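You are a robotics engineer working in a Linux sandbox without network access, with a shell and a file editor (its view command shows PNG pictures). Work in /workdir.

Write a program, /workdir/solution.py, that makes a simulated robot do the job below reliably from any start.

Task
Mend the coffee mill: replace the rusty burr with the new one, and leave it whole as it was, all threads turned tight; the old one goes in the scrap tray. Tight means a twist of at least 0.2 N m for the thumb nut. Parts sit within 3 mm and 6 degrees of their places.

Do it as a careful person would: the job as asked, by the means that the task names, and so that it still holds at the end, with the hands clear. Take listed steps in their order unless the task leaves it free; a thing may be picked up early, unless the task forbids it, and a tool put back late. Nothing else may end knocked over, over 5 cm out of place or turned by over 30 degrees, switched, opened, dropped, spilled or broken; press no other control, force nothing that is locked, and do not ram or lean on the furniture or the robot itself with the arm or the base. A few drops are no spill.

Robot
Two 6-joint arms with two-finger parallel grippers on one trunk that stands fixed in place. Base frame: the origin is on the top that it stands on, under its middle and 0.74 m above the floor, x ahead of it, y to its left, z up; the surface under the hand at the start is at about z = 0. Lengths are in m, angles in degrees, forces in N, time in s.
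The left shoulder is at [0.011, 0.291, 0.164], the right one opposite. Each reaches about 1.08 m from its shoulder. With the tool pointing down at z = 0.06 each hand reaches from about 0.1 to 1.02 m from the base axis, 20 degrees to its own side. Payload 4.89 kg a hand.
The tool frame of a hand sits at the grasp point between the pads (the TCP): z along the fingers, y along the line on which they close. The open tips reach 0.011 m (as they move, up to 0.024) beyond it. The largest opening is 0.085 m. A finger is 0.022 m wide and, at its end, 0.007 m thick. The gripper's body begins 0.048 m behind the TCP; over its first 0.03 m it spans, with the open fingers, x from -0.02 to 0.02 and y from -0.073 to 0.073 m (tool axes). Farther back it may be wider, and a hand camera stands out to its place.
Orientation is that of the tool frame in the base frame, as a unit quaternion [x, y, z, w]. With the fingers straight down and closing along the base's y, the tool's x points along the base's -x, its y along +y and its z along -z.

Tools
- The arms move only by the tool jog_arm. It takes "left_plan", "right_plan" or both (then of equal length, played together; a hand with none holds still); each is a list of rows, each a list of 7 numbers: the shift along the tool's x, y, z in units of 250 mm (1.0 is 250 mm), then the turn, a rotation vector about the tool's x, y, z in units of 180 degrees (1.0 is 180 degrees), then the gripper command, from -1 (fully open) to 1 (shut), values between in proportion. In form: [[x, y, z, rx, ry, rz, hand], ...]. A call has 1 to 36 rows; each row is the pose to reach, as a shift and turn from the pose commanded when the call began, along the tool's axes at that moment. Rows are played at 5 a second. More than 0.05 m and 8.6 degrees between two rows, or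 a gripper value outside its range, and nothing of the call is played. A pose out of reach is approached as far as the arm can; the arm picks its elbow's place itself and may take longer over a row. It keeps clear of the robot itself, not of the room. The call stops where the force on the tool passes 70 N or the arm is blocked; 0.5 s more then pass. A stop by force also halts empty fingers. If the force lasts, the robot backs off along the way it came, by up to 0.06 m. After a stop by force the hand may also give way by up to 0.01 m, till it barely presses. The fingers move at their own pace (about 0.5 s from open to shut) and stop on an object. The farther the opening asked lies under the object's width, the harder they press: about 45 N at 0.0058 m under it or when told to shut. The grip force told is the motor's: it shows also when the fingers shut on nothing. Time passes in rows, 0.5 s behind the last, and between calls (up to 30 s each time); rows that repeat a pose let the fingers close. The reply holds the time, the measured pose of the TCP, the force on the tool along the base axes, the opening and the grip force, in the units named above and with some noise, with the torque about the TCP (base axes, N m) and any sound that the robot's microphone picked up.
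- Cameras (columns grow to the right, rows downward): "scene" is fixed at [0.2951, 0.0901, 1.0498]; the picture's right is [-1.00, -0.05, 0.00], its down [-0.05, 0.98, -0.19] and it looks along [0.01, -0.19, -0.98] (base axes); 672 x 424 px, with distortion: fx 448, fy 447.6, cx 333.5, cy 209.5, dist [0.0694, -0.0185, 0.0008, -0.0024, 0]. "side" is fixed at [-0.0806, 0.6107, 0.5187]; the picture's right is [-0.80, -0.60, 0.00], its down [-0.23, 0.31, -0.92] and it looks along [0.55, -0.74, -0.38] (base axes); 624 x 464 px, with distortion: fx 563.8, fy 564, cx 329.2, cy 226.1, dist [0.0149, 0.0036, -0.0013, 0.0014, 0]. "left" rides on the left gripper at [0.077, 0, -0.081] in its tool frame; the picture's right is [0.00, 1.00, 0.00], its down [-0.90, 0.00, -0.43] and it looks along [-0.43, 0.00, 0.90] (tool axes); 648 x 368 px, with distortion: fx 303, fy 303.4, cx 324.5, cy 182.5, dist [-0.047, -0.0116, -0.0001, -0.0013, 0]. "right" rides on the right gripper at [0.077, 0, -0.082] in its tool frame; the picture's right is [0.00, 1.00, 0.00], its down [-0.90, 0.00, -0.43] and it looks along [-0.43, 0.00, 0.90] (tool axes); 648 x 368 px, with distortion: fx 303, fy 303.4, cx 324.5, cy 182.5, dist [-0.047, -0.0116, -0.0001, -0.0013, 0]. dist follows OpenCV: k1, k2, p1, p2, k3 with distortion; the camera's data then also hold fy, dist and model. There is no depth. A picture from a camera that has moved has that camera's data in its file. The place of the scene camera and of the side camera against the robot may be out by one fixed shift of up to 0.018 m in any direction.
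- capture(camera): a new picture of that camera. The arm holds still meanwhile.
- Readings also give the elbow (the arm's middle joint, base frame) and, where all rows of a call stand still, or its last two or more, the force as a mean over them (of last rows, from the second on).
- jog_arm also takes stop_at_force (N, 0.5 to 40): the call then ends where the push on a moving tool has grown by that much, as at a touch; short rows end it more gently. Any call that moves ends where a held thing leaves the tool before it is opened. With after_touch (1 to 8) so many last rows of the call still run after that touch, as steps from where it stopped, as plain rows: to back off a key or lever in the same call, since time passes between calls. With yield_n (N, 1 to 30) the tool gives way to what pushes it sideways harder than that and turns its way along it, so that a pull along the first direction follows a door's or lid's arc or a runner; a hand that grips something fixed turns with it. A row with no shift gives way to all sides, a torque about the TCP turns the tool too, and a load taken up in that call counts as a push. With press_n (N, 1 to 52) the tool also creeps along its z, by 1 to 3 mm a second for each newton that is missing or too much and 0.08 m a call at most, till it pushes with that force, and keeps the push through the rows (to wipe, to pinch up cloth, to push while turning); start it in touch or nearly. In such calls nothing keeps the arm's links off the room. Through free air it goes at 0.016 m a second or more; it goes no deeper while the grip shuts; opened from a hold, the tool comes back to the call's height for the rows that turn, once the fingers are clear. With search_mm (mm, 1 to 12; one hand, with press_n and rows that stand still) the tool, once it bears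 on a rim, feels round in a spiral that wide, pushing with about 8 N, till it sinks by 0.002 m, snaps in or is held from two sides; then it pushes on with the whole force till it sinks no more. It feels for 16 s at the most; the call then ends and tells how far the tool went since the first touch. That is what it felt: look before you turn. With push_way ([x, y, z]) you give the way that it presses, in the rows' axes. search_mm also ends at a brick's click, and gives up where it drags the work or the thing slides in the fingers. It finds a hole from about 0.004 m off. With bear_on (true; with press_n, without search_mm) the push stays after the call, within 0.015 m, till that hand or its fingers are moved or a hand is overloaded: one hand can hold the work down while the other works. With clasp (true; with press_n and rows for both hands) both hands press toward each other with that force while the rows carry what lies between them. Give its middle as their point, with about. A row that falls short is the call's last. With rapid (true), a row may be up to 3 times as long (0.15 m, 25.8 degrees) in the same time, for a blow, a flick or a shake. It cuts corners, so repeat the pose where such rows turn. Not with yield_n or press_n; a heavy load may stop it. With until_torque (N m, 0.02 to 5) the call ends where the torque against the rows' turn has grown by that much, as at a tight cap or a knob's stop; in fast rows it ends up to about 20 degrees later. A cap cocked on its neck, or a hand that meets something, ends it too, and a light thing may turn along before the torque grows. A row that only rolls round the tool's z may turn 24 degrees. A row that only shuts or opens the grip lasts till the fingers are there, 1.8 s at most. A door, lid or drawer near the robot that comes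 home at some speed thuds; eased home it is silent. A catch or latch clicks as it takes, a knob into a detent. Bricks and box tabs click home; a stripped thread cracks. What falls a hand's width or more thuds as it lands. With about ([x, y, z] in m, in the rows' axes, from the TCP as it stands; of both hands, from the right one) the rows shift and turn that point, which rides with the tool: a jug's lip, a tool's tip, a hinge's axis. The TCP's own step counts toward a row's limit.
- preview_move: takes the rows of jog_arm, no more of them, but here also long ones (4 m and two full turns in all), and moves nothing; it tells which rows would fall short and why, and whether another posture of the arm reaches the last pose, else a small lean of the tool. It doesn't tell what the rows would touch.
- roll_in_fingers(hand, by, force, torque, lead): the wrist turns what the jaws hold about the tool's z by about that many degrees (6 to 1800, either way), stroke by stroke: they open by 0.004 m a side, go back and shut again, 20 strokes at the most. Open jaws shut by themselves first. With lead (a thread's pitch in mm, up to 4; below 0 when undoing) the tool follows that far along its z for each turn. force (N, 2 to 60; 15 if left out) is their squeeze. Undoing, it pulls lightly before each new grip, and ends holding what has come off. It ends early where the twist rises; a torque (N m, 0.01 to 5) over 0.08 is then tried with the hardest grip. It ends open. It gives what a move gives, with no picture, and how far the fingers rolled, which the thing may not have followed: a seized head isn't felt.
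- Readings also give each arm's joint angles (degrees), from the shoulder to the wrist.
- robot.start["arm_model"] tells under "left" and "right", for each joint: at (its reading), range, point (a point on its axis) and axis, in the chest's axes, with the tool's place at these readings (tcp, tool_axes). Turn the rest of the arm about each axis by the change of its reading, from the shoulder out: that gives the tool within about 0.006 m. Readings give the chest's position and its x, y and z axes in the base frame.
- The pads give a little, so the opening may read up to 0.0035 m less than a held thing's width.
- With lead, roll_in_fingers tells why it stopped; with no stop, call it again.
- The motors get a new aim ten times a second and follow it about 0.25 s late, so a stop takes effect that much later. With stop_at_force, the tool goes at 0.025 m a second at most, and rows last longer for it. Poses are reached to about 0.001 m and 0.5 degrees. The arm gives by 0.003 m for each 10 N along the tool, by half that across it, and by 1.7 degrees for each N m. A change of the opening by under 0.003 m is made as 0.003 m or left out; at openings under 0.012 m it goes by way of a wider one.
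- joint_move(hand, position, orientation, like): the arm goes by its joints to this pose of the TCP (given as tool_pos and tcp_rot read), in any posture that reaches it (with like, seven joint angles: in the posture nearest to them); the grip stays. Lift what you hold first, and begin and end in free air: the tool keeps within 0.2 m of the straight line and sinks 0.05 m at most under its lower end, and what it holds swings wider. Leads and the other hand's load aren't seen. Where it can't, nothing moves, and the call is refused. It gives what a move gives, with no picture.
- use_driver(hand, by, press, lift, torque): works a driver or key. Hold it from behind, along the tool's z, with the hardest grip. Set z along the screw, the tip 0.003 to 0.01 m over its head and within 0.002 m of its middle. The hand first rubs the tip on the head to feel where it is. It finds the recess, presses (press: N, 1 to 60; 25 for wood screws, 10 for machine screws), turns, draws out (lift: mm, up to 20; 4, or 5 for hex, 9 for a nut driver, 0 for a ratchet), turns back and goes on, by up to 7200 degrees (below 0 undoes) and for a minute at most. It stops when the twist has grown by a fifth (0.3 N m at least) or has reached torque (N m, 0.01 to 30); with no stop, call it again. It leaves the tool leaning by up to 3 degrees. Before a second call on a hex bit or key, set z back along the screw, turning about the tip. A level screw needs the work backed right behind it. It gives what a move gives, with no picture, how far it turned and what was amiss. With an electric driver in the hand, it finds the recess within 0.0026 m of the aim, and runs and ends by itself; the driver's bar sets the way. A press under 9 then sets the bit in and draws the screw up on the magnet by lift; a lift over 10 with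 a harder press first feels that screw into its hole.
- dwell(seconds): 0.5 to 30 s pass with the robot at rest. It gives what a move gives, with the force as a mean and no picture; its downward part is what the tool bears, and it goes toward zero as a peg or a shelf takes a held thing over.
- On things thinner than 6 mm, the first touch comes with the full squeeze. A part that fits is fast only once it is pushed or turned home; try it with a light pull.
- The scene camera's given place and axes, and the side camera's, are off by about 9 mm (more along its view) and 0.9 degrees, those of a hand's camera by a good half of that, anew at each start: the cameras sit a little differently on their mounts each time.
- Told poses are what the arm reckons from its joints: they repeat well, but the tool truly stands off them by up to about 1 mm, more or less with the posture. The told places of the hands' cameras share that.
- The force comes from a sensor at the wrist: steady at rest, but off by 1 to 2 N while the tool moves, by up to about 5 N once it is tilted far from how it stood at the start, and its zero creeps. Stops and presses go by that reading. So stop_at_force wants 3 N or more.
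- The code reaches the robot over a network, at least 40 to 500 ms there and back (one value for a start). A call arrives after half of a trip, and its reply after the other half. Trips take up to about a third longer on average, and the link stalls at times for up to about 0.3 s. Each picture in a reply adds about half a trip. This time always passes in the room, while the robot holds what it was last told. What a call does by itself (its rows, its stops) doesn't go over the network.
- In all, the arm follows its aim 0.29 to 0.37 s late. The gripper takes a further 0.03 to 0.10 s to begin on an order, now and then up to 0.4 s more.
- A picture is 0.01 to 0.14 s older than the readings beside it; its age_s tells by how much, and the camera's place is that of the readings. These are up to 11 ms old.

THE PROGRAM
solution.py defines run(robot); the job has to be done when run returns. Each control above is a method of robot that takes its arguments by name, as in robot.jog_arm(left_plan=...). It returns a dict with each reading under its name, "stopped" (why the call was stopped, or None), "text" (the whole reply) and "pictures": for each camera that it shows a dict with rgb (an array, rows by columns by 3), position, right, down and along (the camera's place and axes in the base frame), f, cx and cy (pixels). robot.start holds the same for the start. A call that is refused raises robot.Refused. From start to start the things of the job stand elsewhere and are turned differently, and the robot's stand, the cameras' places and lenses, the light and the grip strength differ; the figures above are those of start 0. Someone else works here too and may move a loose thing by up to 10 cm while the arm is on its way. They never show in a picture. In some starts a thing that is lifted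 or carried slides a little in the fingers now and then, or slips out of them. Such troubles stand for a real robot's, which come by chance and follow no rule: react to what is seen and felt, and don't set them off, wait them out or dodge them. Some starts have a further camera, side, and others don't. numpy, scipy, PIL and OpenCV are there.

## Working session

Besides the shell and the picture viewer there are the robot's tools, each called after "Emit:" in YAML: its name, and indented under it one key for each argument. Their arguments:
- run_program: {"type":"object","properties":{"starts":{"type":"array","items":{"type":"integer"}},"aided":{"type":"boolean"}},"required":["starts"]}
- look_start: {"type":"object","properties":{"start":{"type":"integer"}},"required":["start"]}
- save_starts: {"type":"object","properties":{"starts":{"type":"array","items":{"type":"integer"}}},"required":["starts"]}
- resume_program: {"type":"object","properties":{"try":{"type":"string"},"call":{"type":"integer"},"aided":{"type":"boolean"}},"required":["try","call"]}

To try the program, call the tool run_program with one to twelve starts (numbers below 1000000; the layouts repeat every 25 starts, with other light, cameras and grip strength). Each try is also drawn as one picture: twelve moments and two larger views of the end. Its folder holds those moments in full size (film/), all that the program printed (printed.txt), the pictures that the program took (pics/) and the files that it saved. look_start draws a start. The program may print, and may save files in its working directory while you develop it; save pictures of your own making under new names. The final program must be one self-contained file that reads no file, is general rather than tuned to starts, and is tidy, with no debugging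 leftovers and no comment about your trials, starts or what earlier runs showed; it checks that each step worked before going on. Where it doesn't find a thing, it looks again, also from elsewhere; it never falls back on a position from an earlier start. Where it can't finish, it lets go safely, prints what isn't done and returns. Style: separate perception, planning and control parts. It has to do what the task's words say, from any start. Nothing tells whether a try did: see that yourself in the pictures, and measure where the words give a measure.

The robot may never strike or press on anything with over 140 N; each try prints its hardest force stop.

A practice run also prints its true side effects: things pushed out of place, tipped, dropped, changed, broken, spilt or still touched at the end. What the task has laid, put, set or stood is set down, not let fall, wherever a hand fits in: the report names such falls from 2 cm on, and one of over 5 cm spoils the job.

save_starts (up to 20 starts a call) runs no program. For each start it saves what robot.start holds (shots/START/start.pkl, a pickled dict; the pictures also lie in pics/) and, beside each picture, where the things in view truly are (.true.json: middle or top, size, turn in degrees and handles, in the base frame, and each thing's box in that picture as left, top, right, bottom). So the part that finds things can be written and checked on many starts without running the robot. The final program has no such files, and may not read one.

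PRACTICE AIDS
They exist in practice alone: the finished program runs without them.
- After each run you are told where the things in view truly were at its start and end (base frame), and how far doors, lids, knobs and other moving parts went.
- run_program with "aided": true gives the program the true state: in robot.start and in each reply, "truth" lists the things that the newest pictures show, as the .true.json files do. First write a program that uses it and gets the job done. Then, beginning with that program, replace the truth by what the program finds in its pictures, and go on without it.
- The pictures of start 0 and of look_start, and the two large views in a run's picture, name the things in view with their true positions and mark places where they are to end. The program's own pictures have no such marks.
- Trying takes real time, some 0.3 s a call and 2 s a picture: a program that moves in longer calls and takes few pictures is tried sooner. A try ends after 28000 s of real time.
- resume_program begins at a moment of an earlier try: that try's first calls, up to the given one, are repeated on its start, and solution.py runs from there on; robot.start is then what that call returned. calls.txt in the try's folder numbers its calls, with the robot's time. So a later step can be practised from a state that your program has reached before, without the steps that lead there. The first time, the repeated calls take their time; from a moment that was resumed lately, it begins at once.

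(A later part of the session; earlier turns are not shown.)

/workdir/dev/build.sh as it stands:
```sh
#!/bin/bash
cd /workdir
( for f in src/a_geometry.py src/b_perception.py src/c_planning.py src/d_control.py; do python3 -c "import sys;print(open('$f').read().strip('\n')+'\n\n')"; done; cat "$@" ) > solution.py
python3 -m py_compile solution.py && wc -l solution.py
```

```bash
cd /workdir && dev/build.sh src/e_job.py && md5sum solution.py final_v4.py && wc -l src/*.py && ls runs | tail -40 && cat runs/031_start606/printed.txt
```

```text
2127 solution.py
09a361c4d3968b155cf00983e3401c19  solution.py
09a361c4d3968b155cf00983e3401c19  final_v4.py
   282 src/a_geometry.py
   570 src/b_perception.py
   495 src/c_planning.py
   124 src/d_control.py
   650 src/e_job.py
  2121 total
028_start406
028_start407
028_start409
028_start411
028_start414
028_start416
028_start419
029_start12
029_start20
029_start21
029_start22
029_start3
029_start8
030_start503
030_start508
030_start510
030_start512
030_start513
030_start515
030_start517
030_start518
030_start520
030_start521
030_start522
030_start523
031_start600
031_start601
031_start602
031_start604
031_start605
031_start606
031_start607
031_start609
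031_start611
031_start616
031_start619
031_start624
032_start604
032_start606
032_start616
Trying again: the thumb nut slipped from the fingers.
Trying again: the mill box has moved.
Trying again: the crank has moved.
Trying again: the hopper slipped from the fingers.
Trying again: the crank slipped from the fingers.
The mill is mended.
```

```bash
cd /workdir && cat src/e_job.py
```

```text
# ======================================================================================
# The job
# ======================================================================================

SURVEY = (Pose((0.36, 0.15, 0.40), tool_axes(0, 12)), Pose((0.29, -0.20, 0.38), tool_axes(0, 15)))
SEARCH_POINTS = ((0.30, -0.10), (0.25, -0.35), (0.25, 0.20), (0.48, -0.35), (0.50, 0.10),
                 (0.10, -0.10), (0.40, 0.42))
# The tool's yaw, lean, height and set-back for the views that calibrate the camera.
MILL_VIEWS = ((40, 0, 0.26, 0.02), (-20, 20, 0.30, -0.03), (-80, 0, 0.24, 0), (-140, 0, 0.25, 0.02))


class Worker:
    """Finding, taking and setting down things. Each skill looks first and checks its result."""

    TRIES = 8
    FAIR_GRIP = 0.2
    HOVER = Planner.HOVER

    def __init__(self, robot):
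        self.observer = Observer()
        self.world, self.stack = self.observer.world, self.observer.stack
        self.hand, self.idle_hand = Hand(robot, "left"), Hand(robot, "right")
        self.planner = Planner(robot.start, self.world, [self.hand, self.idle_hand])
        self.view = None
        self.missing = None

    def attempt(self, step, *arguments):
        """Do a step; after a setback find out how things stand and do it again."""
        for tries_left in reversed(range(self.TRIES)):
            try:
                self.take_stock()
                return step(*arguments)
            except Setback as setback:
                if not tries_left:
                    raise
                print(f"Trying again: {setback}.")

    def take_stock(self):
        """Find the thing that was dropped or was not where it should have been."""
        hand = self.hand
        if hand.dropped:
            thing, hand.dropped = hand.dropped, None
            self.missing = thing
            self.world[thing] = standing(*(hand.pose @ hand.hold).p[:2])
            hand.set_opening(hand.grip.opening)
            self.rise()
            if gap(self.world[thing], self.world[BOX]) < 0.03:
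                views = list(self.look_round(BOX, self.world[BOX].p + thing.seat * UP, (0.26, 0.3)))
                if views and self.observer.find_on_shaft(views, thing):
                    self.missing = None
        if self.missing:
            self.rise()
            self.hunt(self.missing)
            self.missing = None

    def lose(self, thing, what_happened):
        self.missing = thing
        raise Setback(f"the {thing.name} {what_happened}")

    # ---- moving and looking ----------------------------------------------------------

    def go_to_best(self, poses, opening, merits=None):
        """Go to the best of the poses; give its index."""
        hand = self.hand
        if merits is None:
            merits = self.planner.rate(hand, poses, opening)
        index, path = self.planner.choose(hand, poses, merits, opening)
        if hand.follow(path, None if hand.load else opening):
            raise Setback("the arm was stopped on its way")
        return index

    def rise(self):
        """Go straight up until the hand and its load are clear of everything."""
        hand = self.hand
        poses = [hand.pose.raised(height) for height in np.arange(0, 0.16, 0.01)]
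        room = self.planner.check(hand, poses, hand.opening)[0]
        clear = int(np.argmax(np.minimum(room, 0.015)))
        if clear:
            hand.slide(poses[clear], force=15)

    def look_round(self, thing, point, heights):
        """Views of a point from up to three sides."""
        hand, eyes = self.hand, []
        for _ in range(3):
            poses, merits = self.planner.viewpoints(hand, point, heights, eyes,
                                                    self.observer.company(thing))
            try:
                self.go_to_best(poses, hand.opening if hand.load else MAX_OPENING, merits)
            except NoWay:
                return
            self.view = hand.look()
            eyes.append(self.view.camera.p)
            self.observer.refresh(self.view, but=self.observer.company(thing))
            yield self.view

    def hunt(self, thing):
        """Look for a thing from several sides, first where it was last seen, then all over."""
        lead = self.observer.company(thing)[0]
        far, near = (0.36,), (0.14, 0.22, 0.3, 0.36)

        def shows(point, heights):
            views = self.look_round(thing, point + 0.02 * UP, np.add(heights, 0.6 * point[2]))
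            if lead not in GRIPS:
                return any(self.observer.find([view], thing) for view in views)
            views, least = list(views), Observer.LIKELY if heights is near else Observer.FAINT
            return len(views) > 1 and self.observer.find_fallen(views, thing, least)

        places = [(standing(*point).p, far) for point in SEARCH_POINTS]
        if lead in self.world:
            places.insert(0, (self.world[lead].p, near if lead in GRIPS else far))
        for point, heights in places:
            if shows(point, heights):
                seen_closely = heights is near and gap(self.world[lead], Pose(point)) < 0.05
                if lead not in GRIPS or seen_closely or shows(self.world[lead].p, near):
                    return
        raise Trouble(f"the {thing.name} is nowhere to be seen")

    def spot(self, thing, least=Observer.DIM):
        """Take a picture from where the hand is; tell whether it shows the thing."""
        self.view = self.hand.look()
        self.observer.refresh(self.view, but=self.observer.company(thing))
        return self.observer.find([self.view], thing, least)

    def confirm(self, thing, tolerance):
        """See that a thing is still within tolerance of where it was, and measure it anew."""
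        before = self.world[thing]
        if not self.spot(thing):
            self.lose(thing, "did not show where it was expected")
        now = self.world[thing]
        if gap(before, now) > tolerance or abs(wrap(before.yaw - now.yaw)) > 15:
            self.rise()
            raise Setback(f"the {thing.name} has moved")

    # ---- taking and setting down -----------------------------------------------------

    def is_upright(self, thing):
        return thing in self.stack or thing in self.world and self.world[thing].tilt < 1

    def grip_pose(self, thing, grip):
        return (level(self.world[thing]) if thing in self.stack else self.world[thing]) @ grip.tool

    def way_out(self, thing, grip):
        """The shift that takes the open fingers off a part."""
        if thing in self.stack:
            return UP * {NUT: 0.045, CRANK: 0.045, COVER: 0.06}.get(thing, 0.125)
        return self.HOVER * (UP if grip in GRIPS[thing] else -self.grip_pose(thing, grip).R[:, 2])

    def reach_round(self, thing, grips, merits=None):
        """Bring the open fingers round a part; give the grip that was chosen."""
        hand = self.hand
        upright = self.is_upright(thing)
        if merits is None:
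            merits = self.planner.rate_grips(hand, thing, level(self.world[thing]), grips)
        hovers = [self.grip_pose(thing, g).shifted(self.way_out(thing, g)) for g in grips]
        grip = grips[self.go_to_best(hovers, grips[0].opening, merits)]
        self.planner.failed_grips.append(self.grip_pose(thing, grip))
        if upright:
            self.confirm(thing, 0.012)
        goal = self.grip_pose(thing, grip)
        hover = goal.shifted(self.way_out(thing, grip))
        if gap(hover, hand.pose) > 0.002 or not thing.is_round:
            hand.slide(hover)
        near_enough = goal.p[2] + (0.004 if grip.play else 0.0015)
        if hand.slide(goal, 0.005, force=6, rest=2) and hand.pose.p[2] > near_enough:
            hand.slide(hover, 0.01)
            self.lose(thing, "could not be reached: the fingers met something")
        if upright:
            self.confirm(thing, 0.005)
            miss = self.grip_pose(thing, grip).p - self.view.tool.p
            if np.linalg.norm(miss) > 0.001:
                hand.slide(hand.pose.shifted(0.8 * miss))
        self.planner.failed_grips.pop()
        return grip

    def pick(self, thing, grips, merits=None):
        hand = self.hand
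        grip = self.reach_round(thing, grips, merits)
        hand.set_opening(0.0)
        if abs(hand.opening - grip.width) > max(0.0025, grip.play * grip.width):
            self.planner.failed_grips.append(hand.pose)
            hand.set_opening(grip.opening)
            hand.slide(hand.pose.shifted(self.way_out(thing, grip)), 0.005, force=15)
            self.lose(thing, "did not sit between the fingers as it should")
        self.take_up(thing, grip)

    def take_up(self, thing, grip):
        """Lift the gripped part clear of where it was."""
        hand = self.hand
        away = (self.way_out(thing, grip) + self.HOVER * UP) / 2
        pose = self.grip_pose(thing, grip) @ grip.tool.inverse()
        del self.world[thing]
        hand.load, hand.grip, hand.hold = thing, grip, hand.measured.inverse() @ pose
        hand.hold.p[1] = grip.tool.inverse().p[1]
        if thing in self.stack:
            self.stack.remove(thing)
        if is_on_mill(pose):
            self.lift_off_shaft()
        else:
            hand.slide(hand.pose.shifted(away), 0.015)

    def lift_off_shaft(self):
        hand = self.hand
        for _ in range(5):
            rest = SHAFT_TOP + 0.004 - (hand.pose @ hand.hold).apply(hand.load.corners)[:, 2].min()
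            if rest <= 0 or not hand.slide(hand.pose.raised(rest), 0.005, force=10):
                hand.slide(hand.pose.raised(0.018), 0.015)
                return
        raise Trouble(f"the {hand.load.name} sticks on the shaft")

    def measure_load(self):
        """Note it if the last picture shows that the held part has slid in the fingers."""
        hand = self.hand
        hold, corners = self.observer.find_load(self.view) or hand.hold, hand.load.corners
        if np.linalg.norm(hold.apply(corners) - hand.hold.apply(corners), axis=1).mean() > 0.002:
            hand.hold = hold

    def carry_over(self, places, merits, lift=HOVER):
        """Bring the load to lift above the best of the places; give that place."""
        hovers = [place.raised(lift) @ self.hand.hold.inverse() for place in places]
        return places[self.go_to_best(hovers, self.hand.opening, merits)]

    def carry_to(self, target, touching, lift=HOVER):
        """Bring the load to lift above the target, a round one turned as suits the arm."""
        hand = self.hand
        turns = range(0, 360, 15) if hand.load.is_round else (0,)
        places = [target @ standing(0, 0, yaw) for yaw in turns]
        poses = [place @ hand.hold.inverse() for place in places]
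        merits = self.planner.rate(hand, poses, hand.grip.opening, touching, lift)
        if hand.load in (HOPPER, COVER):
            merits[1:] *= 0.5
        return self.carry_over(places, merits, lift)

    def let_go(self, place):
        hand = self.hand
        self.world[hand.load], hand.load = place, None
        hand.set_opening(hand.grip.opening)

    def lower_to(self, place):
        """Lower the load on to a level surface."""
        hand = self.hand
        self.measure_load()
        goal = place @ hand.hold.inverse()
        hand.slide(goal.raised(0.03))
        for _ in range(3):
            before = hand.pose.p[2]
            hand.slide(goal.raised(-0.003), 0.004, force=7 if hand.load is HOPPER else 4)
            if hand.pose.p[2] < goal.p[2] + 0.003 or hand.pose.p[2] > before - 0.002:
                break
        if hand.measured.p[2] > goal.p[2] + 0.01:
            hand.slide(goal.raised(self.HOVER))
            self.planner.bad_spots.append(place)
            raise Setback(f"the {hand.load.name} met something on its way down")

    def leave(self, place):
        """Let go of the load, draw back and see where it has come to rest."""
        hand, thing = self.hand, self.hand.load
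        self.let_go(place)
        hand.slide(hand.pose.shifted(self.way_out(thing, hand.grip)), 0.015, rest=1)
        if not (self.is_upright(thing) and self.spot(thing)):
            self.missing = thing
            self.take_stock()

    def park(self, liking=1.0):
        """Set the load down on a free spot of the table."""
        hand = self.hand
        place = self.carry_over(*self.planner.parking(hand, hand.load, hand.grip, liking))
        self.view = hand.look()
        self.observer.refresh(self.view)
        self.lower_to(place)
        self.leave(place)

    def take(self, thing, liking=1.0, least=FAIR_GRIP):
        """Pick a part up by a proper grip of at least some merit, else by a makeshift one."""
        hand, merits = self.hand, np.zeros(1)
        if self.is_upright(thing):
            merits = liking * self.planner.rate_grips(hand, thing, level(self.world[thing]))
        if thing not in self.stack and merits.max() < least:
            grip = self.planner.makeshift_grip(hand, thing)
            if grip:
                return self.pick(thing, [grip], np.ones(1))
        if not merits.any():
            raise NoWay(f"no grip reaches the {thing.name}")
        return self.pick(thing, GRIPS[thing], merits)

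    def free_and_take(self, thing, liking=1.0, least=FAIR_GRIP):
        """Pick a part up; while the hand cannot get at it, move its neighbours away."""
        loose = [t for t in GRIPS if t is not thing and t not in self.stack]
        gaps = {t: gap(self.world[t], self.world[thing]) for t in loose}
        for neighbour in sorted((t for t in loose if gaps[t] < 0.15), key=gaps.get):
            with suppress(NoWay):
                return self.take(thing, liking, least)
            self.take(neighbour)
            self.park()
        return self.take(thing, liking, least)

    def fetch(self, thing, liking=1.0):
        """Get a part into a proper grip, first standing it up within easy reach if need be."""
        for tries in range(self.TRIES):
            if not self.hand.load:
                self.free_and_take(thing, liking, self.FAIR_GRIP / 5 ** tries)
            if self.hand.grip in GRIPS[thing]:
                return
            self.park(liking)
        raise Trouble(f"the {thing.name} cannot be brought into a proper grip")

    def set_aside(self, thing):
        """Stand a part on a free spot of the table."""
        for _ in range(self.TRIES):
            if self.is_upright(thing) and self.planner.elbow_room(thing) > 0.012:
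                return
            if not self.hand.load:
                self.free_and_take(thing)
            self.park()
        raise Trouble(f"the {thing.name} cannot be stood on the table")

    def withdraw(self):
        """Set down whatever is held, and lift the open hand clear."""
        hand = self.hand
        if hand.load:
            with suppress(Trouble):
                self.rise()
                self.park()
        with suppress(Trouble):
            if hand.load:
                hand.slide(hand.pose.raised(-hand.pose.p[2]), 0.005, force=7)
                self.let_go(hand.pose @ hand.hold)
        hand.set_opening(max(hand.asked, min(hand.opening + 0.008, MAX_OPENING)))
        self.rise()
        with suppress(Trouble):
            self.go_to_best([hand.pose.raised(max(0.0, 0.34 - hand.pose.p[2]))], hand.asked)


class Repair(Worker):
    """The steps of the repair. Each can be begun anew from wherever a setback has left it."""

    TIGHT = 0.36        # N m on the thumb nut, well over the 0.2 that is asked
    SWING = 166.0       # how far the wrist rolls each way
    CRANK_DRAG = 5.0    # about how far the nut takes the crank along as it comes down on it

    def __init__(self, robot):
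        super().__init__(robot)
        self.crank_yaw = 0.0    # which way the crank pointed at first, against the box
        self.nut_is_tight = False

    def steps(self):
        upper = (HOPPER, COVER, CRANK)
        return [("find the things", self.survey),
                ("take the thumb nut off", self.undo_nut),
                *[(f"take the {t.name} off", self.set_aside, t) for t in reversed(upper)],
                ("put the rusty burr in the scrap tray", self.scrap_old_burr),
                *[(f"put the {t.name} on", self.put_on, t) for t in (NEW_BURR, *upper)],
                ("turn the thumb nut tight", self.do_up_nut),
                ("look the work over", self.look_over)]

    # ---- looking the work over -------------------------------------------------------

    def survey(self):
        """Fold the right arm away, find the things and calibrate the left camera on the mill."""
        self.hand.follow(line(self.hand.pose, SURVEY[0]), MAX_OPENING)
        views = [self.hand.look()]
        if self.idle_hand.follow(self.planner.arms["right"].fold(self.idle_hand.pose)):
            raise Setback("the right arm did not fold away")
        self.go_to_best(SURVEY[1:], MAX_OPENING)
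        views.append(self.hand.look())
        if not any(self.observer.find([view], BOX) for view in reversed(views)):
            self.missing = BOX
        views += self.attempt(self.calibrate)
        for view in views:
            view.mount = self.hand.mount
        for thing in (LEAFLET, TRAY, NEW_BURR):
            if not self.observer.find(views, thing):
                self.attempt(self.hunt, thing)

    def calibrate(self):
        views, sightings = [], []
        for yaw, lean, height, back in MILL_VIEWS:
            R = tool_axes(yaw, lean)
            place = self.world[BOX].p + height * UP - back * R[:, 0]
            self.go_to_best([Pose(place, R)], MAX_OPENING)
            views.append(self.hand.look())
            sightings.append(self.observer.sight_mill(views[-1]))
            if not sightings[-1]:
                self.lose(BOX, "did not show where it was expected")
        mount = self.observer.calibrate(views, sightings)
        if not mount:
            self.lose(BOX, "does not stand alike in all views")
        self.hand.mount = mount
        self.crank_yaw = self.world[CRANK].yaw - self.world[BOX].yaw
        return views

    def look_over(self):
        """See that the rusty burr is still in the tray."""
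        if not self.hand.load:
            self.hunt(TRAY)
            if not self.observer.find([self.view], OLD_BURR):
                self.hunt(OLD_BURR)
        self.scrap_old_burr()

    # ---- the parts on the shaft ------------------------------------------------------

    def home(self, thing):
        """The pose in which a part goes on to the mill."""
        yaw = self.crank_yaw + self.CRANK_DRAG if thing is CRANK else 0.0
        return self.world[BOX] @ standing(0, 0, yaw, thing.seat)

    def old_burr_is_scrapped(self):
        if OLD_BURR not in self.world:
            return False
        in_tray = self.world[TRAY].inverse() @ self.world[OLD_BURR]
        return np.all(np.abs(in_tray.apply(OLD_BURR.corners.mean(axis=0))) < (0.048, 0.038, 0.028))

    def scrap_old_burr(self):
        if self.old_burr_is_scrapped():
            return
        self.fetch(OLD_BURR)
        turned = self.carry_to(self.world[TRAY].raised(TRAY_FLOOR), [TRAY]).R
        self.confirm(TRAY, 0.012)
        place = Pose(self.world[TRAY].p + TRAY_FLOOR * UP, turned)
        self.lower_to(place)
        self.leave(place)
        if not self.observer.find([self.view], TRAY):
            self.lose(TRAY, "did not show where it was expected")
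        if not self.old_burr_is_scrapped():
            raise Setback("the rusty burr is not in the tray")

    def bring_over_shaft(self, thing):
        """Hold a part true over the shaft; give the tool's pose that would seat it."""
        hand = self.hand
        fits = self.planner.rate_grips(hand, thing, self.home(thing))
        fits /= max(fits.max(), 1e-6)
        self.fetch(thing, {CRANK: fits, NEW_BURR: 1.0}.get(thing, 0.6 + 0.4 * fits))
        before = self.home(thing)
        place = self.carry_to(before, self.observer.company(BOX), SHAFT_TOP + 0.022 - thing.seat)
        if thing is not HOPPER:
            self.confirm(BOX, 0.012)
        elif self.spot(BOX, Observer.SURE) and gap(before, self.home(thing)) > 0.012:
            raise Setback("the mill box has moved")
        self.measure_load()
        return self.home(thing) @ before.inverse() @ place @ hand.hold.inverse()

    def work_down(self, height):
        """Lower the load, feeling for its way where it catches; tell whether it rests at height."""
        hand, in_vain = self.hand, 0
        for _ in range(12):
            before = hand.pose.p[2]
            hand.slide(hand.pose.raised(height - 0.005 - before), 0.004,
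                       force=7 if hand.load is HOPPER else 5)
            caught = hand.pose.p[2]
            if caught < height + 0.0025 or in_vain == 2:
                break
            if caught > before - 0.008:
                hand.feel_for_hole()
                in_vain += hand.pose.p[2] > caught - 0.002
        return abs(hand.measured.p[2] - height) < 0.0035

    def put_on(self, thing):
        """Slide a part down the shaft on to its seat."""
        hand = self.hand
        if thing in self.stack:
            return
        seated = self.bring_over_shaft(thing)
        entry = seated.raised(SHAFT_TOP - thing.seat)
        hand.slide(entry.raised(0.006), 0.01, rest=2)
        if not self.work_down(seated.p[2]):
            self.lift_off_shaft()
            self.park()
            self.lose(BOX, f"did not take the {thing.name} down to its seat")
        self.let_go(self.home(thing))
        self.stack.append(thing)
        hand.slide(hand.pose.raised(0.02), 0.005, force=10)
        hand.slide(hand.pose.raised(entry.p[2] + 0.025 - hand.pose.p[2]), rest=1)
        if not self.spot(thing):
            self.lose(thing, "did not show on the mill")

    def crank_error(self):
        return wrap(self.world[CRANK].yaw - self.world[BOX].yaw - self.crank_yaw)

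    def aim_crank(self, aim, tolerance):
        """Bring the loose crank to aim degrees from where it pointed at first."""
        for _ in range(10):
            if abs(self.crank_error() - aim) < tolerance:
                return
            self.turn_crank(aim)
        raise Setback("the crank does not follow the fingers")

    def turn_crank(self, aim):
        """Lead the crank by its knob toward the aim, by a short arc at most."""
        hand = self.hand
        grip = self.reach_round(CRANK, KNOB_GRIPS)
        hand.set_opening(grip.width)
        angle = float(np.clip(aim - self.crank_error(), -24, 24))
        shaft = standing(*self.world[BOX].p[:2])
        hand.follow([shaft @ standing(0, 0, part) @ shaft.inverse() @ hand.pose
                     for part in np.linspace(0, angle, 9)[1:]], stop_at_force=10)
        self.world.update(moved({CRANK: self.world[CRANK]}, 0, 0, 0, angle))
        hand.set_opening(grip.opening)
        hand.slide(hand.pose.raised(0.05), rest=1)
        self.confirm(CRANK, 0.012)

    # ---- the thumb nut ---------------------------------------------------------------

    def on_nut(self, height):
        """The TCP's place for the nut at this height."""
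        return self.world[BOX].p + GRIPS[NUT][0].tool.p + height * UP

    def stroke(self, angle, opening=0.024, **options):
        """Roll the open hand back, then turn the nut by angle; give its height over its seat."""
        hand, height = self.hand, self.world[NUT].p[2]
        hand.roll(hand.wrist_roll + angle / 2, 0.038, self.on_nut(height))
        begin = hand.wrist_roll
        end = self.on_nut(height + angle / 360 * THREAD_PITCH)
        hand.roll(begin - angle / 2, opening, end, **options)
        if hand.opening < 0.025:
            self.feel_for_nut()
        felt = 0.7 * (hand.measured.p - self.on_nut(height))
        self.world.update(moved({t: self.world[t] for t in self.observer.company(BOX)}, *felt[:2]))
        height += (hand.wrist_roll - begin) / 360 * THREAD_PITCH
        self.world[NUT] = self.home(NUT).raised(np.clip(height - NUT.seat, 0, THREAD_LENGTH))
        return height - NUT.seat

    def feel_for_nut(self):
        """If the fingers shut on nothing, either the mill has moved or the nut is off it."""
        self.hand.set_opening(0.016)
        if self.hand.opening < 0.021:
            self.leave_nut()
            self.confirm(BOX, 0.005)
            self.stack.remove(NUT)
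            self.world[NUT] = self.world[BOX]
            self.lose(NUT, "is not on the shaft")

    def nut_is_free(self):
        """Pull lightly on the gripped nut; tell whether it comes along."""
        hand = self.hand
        before, low = hand.pose, hand.measured.p[2]
        held_back = hand.slide(before.raised(0.006), 0.0015, force=8)
        if not held_back and hand.measured.p[2] > low + 0.002:
            return True
        hand.slide(before)
        return False

    def loosen_nut(self):
        """Break the nut loose with the hardest grip; give the grip that was chosen."""
        grip = self.reach_round(NUT, GRIPS[NUT])
        self.nut_is_tight = False
        self.stroke(100, 0.0, step=8)
        return grip

    def undo_nut(self):
        hand = self.hand
        if NUT in self.stack:
            grip = self.loosen_nut()
            for _ in range(14):
                if self.stroke(2 * self.SWING) > THREAD_LENGTH + 0.0003:
                    hand.set_opening(0.0)
                    if self.nut_is_free():
                        break
            else:
                raise Trouble("the thumb nut does not come off")
            self.world[NUT] = hand.measured @ grip.tool.inverse()
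            self.take_up(NUT, grip)
        self.set_aside(NUT)

    def start_nut(self):
        """Set the nut on the shaft and turn it until the thread holds it."""
        hand = self.hand
        self.fetch(NUT)
        self.view = hand.look()
        self.measure_load()
        self.bring_over_shaft(NUT)
        hand.roll(hand.wrist_roll - self.SWING, hand.asked)
        first_thread = self.home(NUT).raised(THREAD_LENGTH)
        entry = hand.pose.shifted(first_thread.p - (hand.pose @ hand.hold).p)
        hand.slide(entry.raised(0.009), 0.01, rest=2)
        hand.slide(entry.raised(-0.003), 0.002, force=4)
        if hand.measured.p[2] > min(entry.p[2], self.on_nut(first_thread.p[2])[2]) + 0.0015:
            hand.feel_for_hole()
        axis = [float(v) for v in hand.hold.p * [1, 1, 0]]
        hand.roll(2 * self.SWING, hand.asked, press_n=4, until_torque=0.15, about=axis)
        if self.nut_is_free():
            self.lift_off_shaft()
            self.park()
            self.lose(BOX, "did not take the thumb nut on its thread")
        self.let_go(first_thread.raised(-THREAD_PITCH))
        self.stack.append(NUT)

    def run_nut_down(self):
        """Turn the nut with a light grip; tell whether it has come to bear on the crank."""
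        for _ in range(12):
            over_seat = self.stroke(-2 * self.SWING, until_torque=0.12)
            if over_seat < 0.001 and self.hand.reading["stopped"]:
                return True
        return False

    def tighten_nut(self):
        """Turn the nut in small steps with the hardest grip; tell whether it has become tight."""
        hand = self.hand
        hand.roll(min(hand.wrist_roll, 0), 0.038, self.on_nut(NUT.seat))
        hand.stand_still()
        zero = hand.twist
        hand.set_opening(0.0)
        for _ in range(30):
            hand.roll(4, 0.0)
            if hand.twist - zero > self.TIGHT:
                return True
        return False

    def leave_nut(self):
        self.hand.set_opening(0.046)
        self.hand.slide(self.hand.pose.raised(0.05), rest=1)

    def screw_nut_home(self):
        """With the fingers round the nut: run it down, tighten it and see where the crank ends."""
        if not self.run_nut_down():
            self.leave_nut()
            self.undo_nut()
            raise Setback("the thumb nut did not run down its thread")
        self.nut_is_tight = self.tighten_nut()
        self.leave_nut()
        self.confirm(CRANK, 0.012)

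    def do_up_nut(self):
        """Screw the nut on and tighten it; do it over if it takes the crank too far along."""
        if NUT not in self.stack:
            if not self.hand.load:
                self.aim_crank(self.CRANK_DRAG, 4)
            self.start_nut()
            self.screw_nut_home()
        for tolerance in (3, 3, 4, 5, 5):
            if self.nut_is_tight and abs(self.crank_error()) < tolerance:
                return
            self.loosen_nut()
            self.leave_nut()
            self.aim_crank(0.7, 1.5)
            self.reach_round(NUT, GRIPS[NUT])
            self.screw_nut_home()
        raise Trouble("the thumb nut does not get tight with the crank in its place")


def run(robot):
    repair = Repair(robot)
    steps = repair.steps()
    try:
        while steps:
            repair.attempt(*steps[0][1:])
            steps.pop(0)
        print("The mill is mended.")
    except Exception as trouble:
        print(f"Stopped: {trouble}. Not done: {'; '.join(step[0] for step in steps)}.")
    with suppress(Trouble):
        repair.withdraw()
```

```bash
cd /workdir && ls runs/031_start606 && ls runs/031_start606/pics | grep png | tr '\n' ' ' | cut -c1-1500 && echo && sed -n 1,125p runs/031_start606/calls.txt | cut -c1-150
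```

```text
calls.txt
film
film.png
pics
printed.txt
solution.py
000_left.png 000_right.png 000_scene.png 000_side.png 002_left.png 006_left.png 009_left.png 011_left.png 014_left.png 016_left.png 019_left.png 021_left.png 054_left.png 057_left.png 059_left.png 062_left.png 064_left.png 076_left.png 078_left.png 081_left.png 093_left.png 099_left.png 102_left.png 104_left.png 108_left.png 113_left.png 119_left.png 121_left.png 124_left.png 131_left.png 136_left.png 138_left.png 141_left.png 148_left.png 153_left.png 155_left.png 158_left.png 165_left.png 170_left.png 172_left.png 175_left.png 180_left.png 189_left.png 191_left.png 193_left.png 200_left.png 202_left.png 204_left.png 211_left.png 218_left.png 220_left.png 222_left.png 224_left.png 227_left.png 232_left.png 239_left.png 241_left.png 243_left.png 248_left.png 255_left.png 257_left.png 260_left.png 267_left.png 269_left.png 272_left.png 275_left.png 278_left.png 283_left.png 289_left.png 291_left.png 294_left.png 297_left.png 299_left.png 337_left.png 340_left.png 

1 2.2 s jog_arm
2 2.5 s capture
3 8.7 s jog_arm
4 11.8 s jog_arm
5 12.2 s capture
6 14.9 s jog_arm
7 15.1 s capture
8 18.5 s jog_arm
9 18.7 s capture
10 22.0 s jog_arm
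11 22.2 s capture
12 25.6 s jog_arm
13 25.9 s capture
14 31.0 s jog_arm
15 31.4 s capture
16 34.6 s jog_arm
17 34.8 s capture
18 36.1 s jog_arm
19 37.7 s jog_arm
20 41.6 s jog_arm
21 45.3 s jog_arm
22 50.0 s jog_arm
23 54.3 s jog_arm
24 58.8 s jog_arm
25 63.4 s jog_arm
26 67.7 s jog_arm
27 72.0 s jog_arm
28 76.3 s jog_arm
29 80.8 s jog_arm
30 85.1 s jog_arm
31 89.2 s jog_arm
32 93.4 s jog_arm
33 97.7 s jog_arm
34 102.0 s jog_arm
35 103.3 s jog_arm
36 105.2 s jog_arm
37 106.6 s jog_arm
38 108.1 s jog_arm
39 110.4 s jog_arm
40 110.6 s capture
41 114.8 s jog_arm
42 115.0 s capture
43 119.3 s jog_arm
44 119.6 s capture
45 121.3 s jog_arm
46 121.5 s capture
47 125.0 s jog_arm
48 125.2 s capture
49 126.4 s jog_arm
50 128.1 s jog_arm
51 132.1 s jog_arm
52 135.4 s jog_arm
53 140.2 s jog_arm
54 141.5 s jog_arm
55 143.2 s jog_arm
56 144.9 s jog_arm
57 145.1 s capture
58 147.4 s jog_arm
59 147.6 s capture
60 151.0 s jog_arm
61 151.2 s capture
62 152.4 s jog_arm
63 155.6 s jog_arm
64 159.5 s jog_arm
65 162.8 s jog_arm
66 167.0 s jog_arm
67 168.3 s jog_arm
68 170.2 s jog_arm
69 171.5 s jog_arm
70 176.3 s jog_arm
71 176.5 s capture
72 177.9 s jog_arm
73 180.7 s jog_arm
74 182.1 s jog_arm
75 184.0 s jog_arm
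76 184.2 s capture
77 187.9 s jog_arm
78 188.1 s capture
79 194.1 s jog_arm
80 194.3 s capture
81 195.8 s jog_arm
82 198.9 s jog_arm
83 199.2 s capture
84 201.1 s jog_arm
85 203.1 s jog_arm
86 204.4 s jog_arm
87 208.5 s jog_arm
88 208.8 s capture
89 210.4 s jog_arm
90 213.2 s jog_arm
91 214.5 s jog_arm
92 216.4 s jog_arm
93 216.6 s capture
94 220.2 s jog_arm
95 220.4 s capture
96 224.3 s jog_arm
97 224.6 s capture
98 225.9 s jog_arm
99 227.2 s jog_arm
100 230.7 s jog_arm
101 232.0 s jog_arm
102 236.6 s jog_arm
103 236.8 s capture
104 238.2 s jog_arm
105 241.1 s jog_arm
106 242.3 s jog_arm
107 244.2 s jog_arm
108 244.4 s capture
109 248.2 s jog_arm
110 248.3 s capture
111 256.3 s jog_arm
112 256.5 s capture
113 257.9 s jog_arm
114 259.2 s jog_arm
115 264.5 s jog_arm
116 265.8 s jog_arm
117 272.6 s jog_arm
118 272.8 s capture
119 274.2 s jog_arm
120 276.9 s jog_arm
121 278.6 s jog_arm
122 280.4 s jog_arm
123 280.6 s capture
124 283.7 s jog_arm
125 283.9 s capture
```

```bash
cd /workdir && cat src/d_control.py && cat dev/base.py | head -60 && cat dev/rec.py
```

```text
# ======================================================================================
# Control
# ======================================================================================

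def grip_command(opening):
    return float(np.clip(1 - 2 * opening / MAX_OPENING, -1, 1))


class Hand:
    """One arm with its gripper and camera. It keeps track of the pose last commanded."""

    ROLL_STEP, ROLL_SHIFT = 23.6, 0.001     # the most that a rolling row turns and shifts

    def __init__(self, robot, side):
        self.robot, self.side = robot, side
        self.reading = robot.start
        self.pose = self.measured
        self.asked = self.opening
        self.load = None
        self.grip = None
        self.hold = None
        self.dropped = None
        picture = robot.start["pictures"].get(side) or self.picture()
        self.told_mount = self.mount = self.pose.inverse() @ camera_pose(picture)

    @property
    def measured(self):
        return Pose(self.reading[f"{self.side}_tool_pos"],
                    Rotation.from_quat(self.reading[f"{self.side}_tcp_rot"]).as_matrix())

    @property
    def opening(self):
        return float(np.clip(self.reading[f"{self.side}_gripper_width"], 0, MAX_OPENING))

    @property
    def twist(self):
        return float(self.reading[f"{self.side}_ft_torque"][2])

    @property
    def wrist_roll(self):
        """The last joint's angle, growing as the downward tool turns anticlockwise from above."""
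        angle = self.reading[f"{self.side}_joint angles"][-1]
        return angle if self.side == "left" else -angle

    def picture(self):
        return self.robot.capture(camera=self.side)["pictures"][self.side]

    def look(self):
        picture = self.picture()
        tool = camera_pose(picture) @ self.told_mount.inverse()
        view = View(picture, tool, self.mount, self.opening)
        if self.load:
            view.load = {self.load: tool @ self.hold}
        return view

    def jog(self, rows, **options):
        """Play rows of (shift, rotation vector, opening); tell whether the call was stopped."""
        plan = [[float(v) for v in (*np.divide(shift, 0.25), *np.divide(angles, 180.0),
                                    grip_command(opening))] for shift, angles, opening in rows]
        try:
            self.reading = self.robot.jog_arm(**{f"{self.side}_plan": plan}, **options)
        except self.robot.Refused as refusal:
            raise Setback(f"a move was refused ({refusal})") from refusal
        shift, angles, self.asked = rows[-1]
        aim, now = self.pose @ Pose(shift, turn(*angles)), self.measured
        miss = aim.inverse() @ now
        miss_angles = rotation_vector(miss.R)
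        stopped = bool(self.reading["stopped"])
        if (stopped or "press_n" in options or "out of reach" in self.reading["text"]
                or np.linalg.norm(miss.p) > 0.012 or np.linalg.norm(miss_angles) > 5):
            self.pose = now
        elif len(rows) > 2 and plan[-1] == plan[-3] and np.linalg.norm(shift) > 0.004:
            self.pose = aim @ Pose(0.4 * miss.p, turn(*(0.4 * miss_angles)))
        else:
            self.pose = aim
        if self.load and self.opening < 0.5 * self.grip.width:
            self.dropped, self.load = self.load, None
            raise Setback(f"the {self.dropped.name} slipped from the fingers")
        return stopped

    def follow(self, poses, opening=None, rest=2, **options):
        """Go through the poses and rest on the last; tell whether the move was stopped."""
        opening = self.asked if opening is None else opening
        poses = list(poses) + [poses[-1]] * rest
        while poses:
            rows, origin = [], self.pose.inverse()
            while poses and len(rows) < 36:
                step = origin @ poses[0]
                angles = rotation_vector(step.R)
                if rows and np.linalg.norm(angles) > 170:
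                    break
                rows.append((step.p, angles, opening))
                goal = poses.pop(0)
            if self.jog(rows, **options) or np.linalg.norm(goal.p - self.pose.p) > 0.004:
                return True
        return False

    def slide(self, goal, step=0.02, force=None, rest=0):
        """Go straight to goal, or until the push grows by force; tell whether it was stopped."""
        options = {"stop_at_force": force} if force else {}
        return self.follow(line(self.pose, goal, step), rest=rest, **options)

    def set_opening(self, opening):
        self.jog([((0, 0, 0), (0, 0, 0), opening)])

    def stand_still(self):
        """Let the free hand come to rest, and go on from where it truly is."""
        self.jog([((0, 0, 0), (0, 0, 0), self.asked)] * 2)
        self.pose = self.measured

    def roll(self, angle, opening, place=None, step=ROLL_STEP, **options):
        """Set the fingers, then roll about the tool's z while the TCP goes to place."""
        shift = np.zeros(3) if place is None else self.pose.inverse().apply(place)
        count = int(np.ceil(max(1, abs(angle) / step, np.linalg.norm(shift) / self.ROLL_SHIFT)))
        first = 0 if opening != self.asked else 1
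        return self.jog([(shift * k / count, (0, 0, angle * k / count), opening)
                         for k in range(first, count + 1)], **options)

    def feel_for_hole(self):
        """Spiral about with a light downward push until the load sinks."""
        way = [float(v) for v in self.pose.R.T @ -UP]
        self.jog([((0, 0, 0), (0, 0, 0), self.asked)] * 3, press_n=4, search_mm=4, push_way=way)


import pickle, json, glob, time, sys, os
_names=[n for n in ('a_geometry','b_perception','c_planning','d_control','e_job') if os.path.exists(f'/workdir/src/{n}.py')]
for _n in _names: exec(compile(open(f'/workdir/src/{_n}.py').read(),f'/workdir/src/{_n}.py','exec'))
if 'run' not in globals():
    def run(r): pass
exec(open('/workdir/dev/rec.py').read())
np.set_printoptions(linewidth=200,suppress=True,precision=4)
def load(d):
    log=sum([pickle.load(open(f,'rb')) for f in sorted(glob.glob(f'/workdir/runs/{d}/log*.pkl'))],[])
    for n,kw,r in log:
        for c,p in r['pictures'].items(): p['rgb']=cv2.imdecode(np.frombuffer(p['rgb'],np.uint8),1)
    return log
def toolpose(r,side='left'): return Pose(r[side+'_tool_pos'],Rotation.from_quat(r[side+'_tcp_rot']).as_matrix())
def views_of(log,side='left'):
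    st=log[0][2]; told=toolpose(st,side).inverse()@camera_pose(st['pictures'][side]); out=[]; W={}
    for i,(n,kw,r) in enumerate(log):
        if side+'_gripper_width' in r: op=float(np.clip(r[side+'_gripper_width'],0,0.085))
        W={**W,**TRUTH(r)}
        if side in r['pictures']:
            p=r['pictures'][side]; v=View(p,camera_pose(p)@told.inverse(),told,op); v.truth=W; v.now=TRUTH(r); v.call=i; out.append(v)
    return out
def overlay(v,poses,scene={},s=3,crop=True,pad=15,fingers=False,size=None):
    im=v.picture['rgb']; P=[];C=[]
    for t in poses:
        o=Outline(v,t,{**scene,**poses})
        if len(o.points):
            px,n=o.trace(poses[t]); e,_,sure=o.match(poses[t],1.5); P.append(px); C.append(sure*(np.linalg.norm(e-px,axis=1)<1.3))
    if fingers:
        for so in v.fingers.solids:
            px=v.project(v.tool.apply(so.outline(v.mount.p)[0])); P.append(px); C.append(np.zeros(len(px)))
    P=np.vstack(P) if P else np.zeros((0,2)); C=np.concatenate(C) if C else []
    lo=np.array([0,0]); hi=np.array(im.shape[1::-1])
    if crop and len(P): lo=np.maximum(P.min(0)-pad,0).astype(int); hi=np.minimum(P.max(0)+pad,hi).astype(int)
    if size: s=size/max(hi-lo)
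    im=cv2.resize(im[lo[1]:hi[1],lo[0]:hi[0]],None,fx=s,fy=s,interpolation=cv2.INTER_CUBIC)
    for p,c in zip(P,C): cv2.circle(im,tuple(np.round(((p-lo+0.5)*s-0.5)*16).astype(int).tolist()),18,(0,255,0) if c>0.5 else (255,0,255),-1,cv2.LINE_AA,4)
    return im[::-1,::-1].copy()
def sheet(ims,c=3,f='/tmp/m.png',labels=None):
    w=max(i.shape[1] for i in ims);h=max(i.shape[0] for i in ims); W=np.zeros((h*((len(ims)+c-1)//c),w*c,3),np.uint8)
    for k,i in enumerate(ims):
        W[k//c*h:k//c*h+i.shape[0],k%c*w:k%c*w+i.shape[1]]=i
        if labels: cv2.putText(W,str(labels[k]),(k%c*w+3,k//c*h+14),0,0.5,(0,255,255),1,cv2.LINE_AA)
    cv2.imwrite(f,W[...,::-1])
def regress(samples,reach=3):
    """samples: (view, poses, scene). Prints radius/height corrections per ring."""
    from collections import defaultdict
    G=defaultdict(list)
    for v,poses,scene in samples:
        for t in poses:
            o=Outline(v,t,{**scene,**poses})
            if not len(o.points): continue
            px,n=o.trace(poses[t]); e,_,sure=o.match(poses[t],reach); r=((e-px)*n).sum(1)
            for p,tg,q,nn,rr,su in zip(o.points,o.tangents,px,n,r,sure):
                if su<0.9: continue
                c=np.array([KNOB_X,0,0]) if t is CRANK and p[0]>0.06 and p[2]>0.0051 else np.zeros(3)
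                d=(p-c)*[1,1,0]
                if abs(tg[2])<1e-6:
                    rad=np.cross(tg,UP); rad*=np.sign(rad@d); key=(t.name,'ring',round(float(p[2]),4),round(float(rad@d),4),bool(c.any()))
                else: rad=unit(d); key=(t.name,'side',round(float(p[2])/0.006)*0.006,round(float(np.linalg.norm(d)),3),bool(c.any()))
                J=[((v.project(poses[t].apply(p+1e-3*a))-q)*nn).sum() for a in (rad,UP,np.array([1.,0,0])*c.any())]


import pickle as _pickle, time as _time
_T = []
def _trace(*a): _T.append(' '.join(map(str, a)))
_print = print
class _Recorder:
    def __init__(self, robot):
        self._robot, self.start, self.Refused = robot, robot.start, robot.Refused
        self.log = [('start', {}, robot.start)]
    def __getattr__(self, name):
        def call(**kw):
            import sys
            f = sys._getframe(1); chain = []
            while f: chain.append(f.f_code.co_name); f = f.f_back
            chain = [c for c in chain[::-1] if c not in ('attempt', 'jog', 'follow', 'picture', 'look', 'run', '<module>', '_run_code', '_run_module_as_main', 'wrapped')]
            r = getattr(self._robot, name)(**kw)
            self.log.append((name, kw, dict(r, chain=chain)))
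            if name == 'jog_arm':
                h = 'left' if 'left_plan' in kw else 'right'
                ex = [l[:110] for l in r['text'].split('\n') if not l.startswith(('left_', 'right_', 'chest', 'time', 'left joints', 'right joints', 'head pan'))]
                _trace(len(self.log)-1, '/'.join(chain), 't', r['time'], h[0], r[h+'_tool_pos'], 'F', r[h+'_wrist_force'], 'Tz', r[h+'_ft_torque'][2], 'w', r[h+'_gripper_width'], 'g', r[h+'_grasp_force'], 'q6', r[h+'_joint angles'][-1], *ex)
            else: _trace(len(self.log)-1, '/'.join(chain), name)
            return r
        return call
def _wrap(cls, name, after):
    if not hasattr(cls, name): return
    old = getattr(cls, name)
    def wrapped(self, *a, **k):
        t = _time.process_time(); out = old(self, *a, **k); after(self, a, out, _time.process_time()-t); return out
    setattr(cls, name, wrapped)
def _cmp(th, P):
    T = TRUTH(next(r for n, k, r in REC.log[::-1] if r['pictures']))
    s = f'{np.round(P.p, 4).tolist()} y{P.yaw:.1f} t{P.tilt:.1f}'
    if th in T: s += f' ERR {np.round((P.p-T[th].p)*1000, 1).tolist()} y{wrap(P.yaw-T[th].yaw, th.symmetry):.1f} truetilt {T[th].ttilt}'
    return s
def _state(self):
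    r = next(r for n, k, r in REC.log[::-1] if r['pictures'])
    r['world'] = {t.name: (p.p.copy(), p.R.copy()) for t, p in self.world.items()}; r['stack'] = [t.name for t in self.stack]
    return r
def _f(self, a, out, dt):
    th = self.company(a[1])[0]; r = _state(self); v = a[0][-1]
    r['mount'] = (v.mount.p, v.mount.R); r['load'] = {t.name: (p.p, p.R) for t, p in v.load.items()}
    _trace('      find', a[1].name, out, f'u{_U[0]:.2f}', _cmp(th, self.world[th]) if th in self.world else '', f'{dt:.1f}s'); _U[0] = 0
def _fl(self, a, out, dt):
    v = a[0]; (th, P), = v.load.items(); r = _state(self); r['mount'] = (v.mount.p, v.mount.R); r['load'] = {th.name: (P.p, P.R)}
    if out:
        Q = v.tool @ out; d = P.inverse() @ Q
        _trace('      load', th.name, f'u{_U[0]:.2f} slip', np.round(v.tool.R.T @ (Q.p-P.p)*1000, 1).tolist(), np.round(v.tool.R.T @ P.R @ rotation_vector(d.R), 1).tolist(), _cmp(th, Q))
    else: _trace('      load', th.name, f'u{_U[0]:.2f} NONE', _cmp(th, P))
    _U[0] = 0
_U = [0]
_run = run
def run(robot):
    global print, fit_edges
    rec = _Recorder(robot)
    globals()['REC'] = rec
    def print(*a): _print(f'[{len(rec.log)-1}]', *a); _trace('>>>>>', *a)
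    _fe = fit_edges
    def fit_edges(*a, **k):
        f = _fe(*a, **k); _U[0] = max(_U[0], f.support()); return f
    _wrap(Observer, 'find', _f); _wrap(Observer, 'find_load', _fl)
    _wrap(Observer, 'find_crank_on_shaft', lambda s, a, out, dt: (_state(s), _trace('      crank', out, f'u{_U[0]:.2f}', _cmp(CRANK, s.world[CRANK]), f'{dt:.1f}s'), _U.__setitem__(0, 0)))
    _wrap(Observer, 'find_fallen', lambda s, a, out, dt: (_state(s), _trace('      fallen', a[1].name, out, f'u{_U[0]:.2f}', _cmp(a[1], s.world[a[1]]) if a[1] in s.world else '', f'{dt:.1f}s'), _U.__setitem__(0, 0)))
    _wrap(Observer, 'find_on_shaft', lambda s, a, out, dt: (_state(s), _trace('      onshaft', a[1].name, out, f'u{_U[0]:.2f}', f'{dt:.1f}s'), _U.__setitem__(0, 0)))
    try: _run(rec)
    finally:
        open('trace.txt', 'w').write('\n'.join(_T)+'\n')
        log = []
        for n, kw, r in rec.log:
            r = dict(r); r['pictures'] = {c: dict(p, rgb=cv2.imencode('.png', p['rgb'])[1].tobytes()) for c, p in r['pictures'].items()}
            log.append((n, kw, r))
        for i in range(0, len(log), 40): _pickle.dump(log[i:i+40], open(f'log{i//40:02d}.pkl', 'wb'))
def TRUTH(r):
    names = {'coffee mill box': BOX, 'new burr': NEW_BURR, 'rusty burr': OLD_BURR, 'mill hopper': HOPPER, 'hopper cover': COVER, 'mill crank': CRANK, 'thumb nut': NUT, 'scrap tray': TRAY, 'leaflet': LEAFLET}
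    W = {}
    for t in r.get('truth', []):
        th = names.get(t['name'])
        if th is None: continue
        if 'centre' not in t: W.setdefault(th, standing(*t['top'][:2], t['yaw'])).ttilt = 0; continue
        P = standing(*t['centre'][:2], t['yaw'] + (90 if th is LEAFLET else 0), t['centre'][2] - t['size'][2]/2)
        if th is CRANK: P = P @ Pose((-0.042, 0, 0))
        P.ttilt = t['tilt']; W[th] = P
    return W
```

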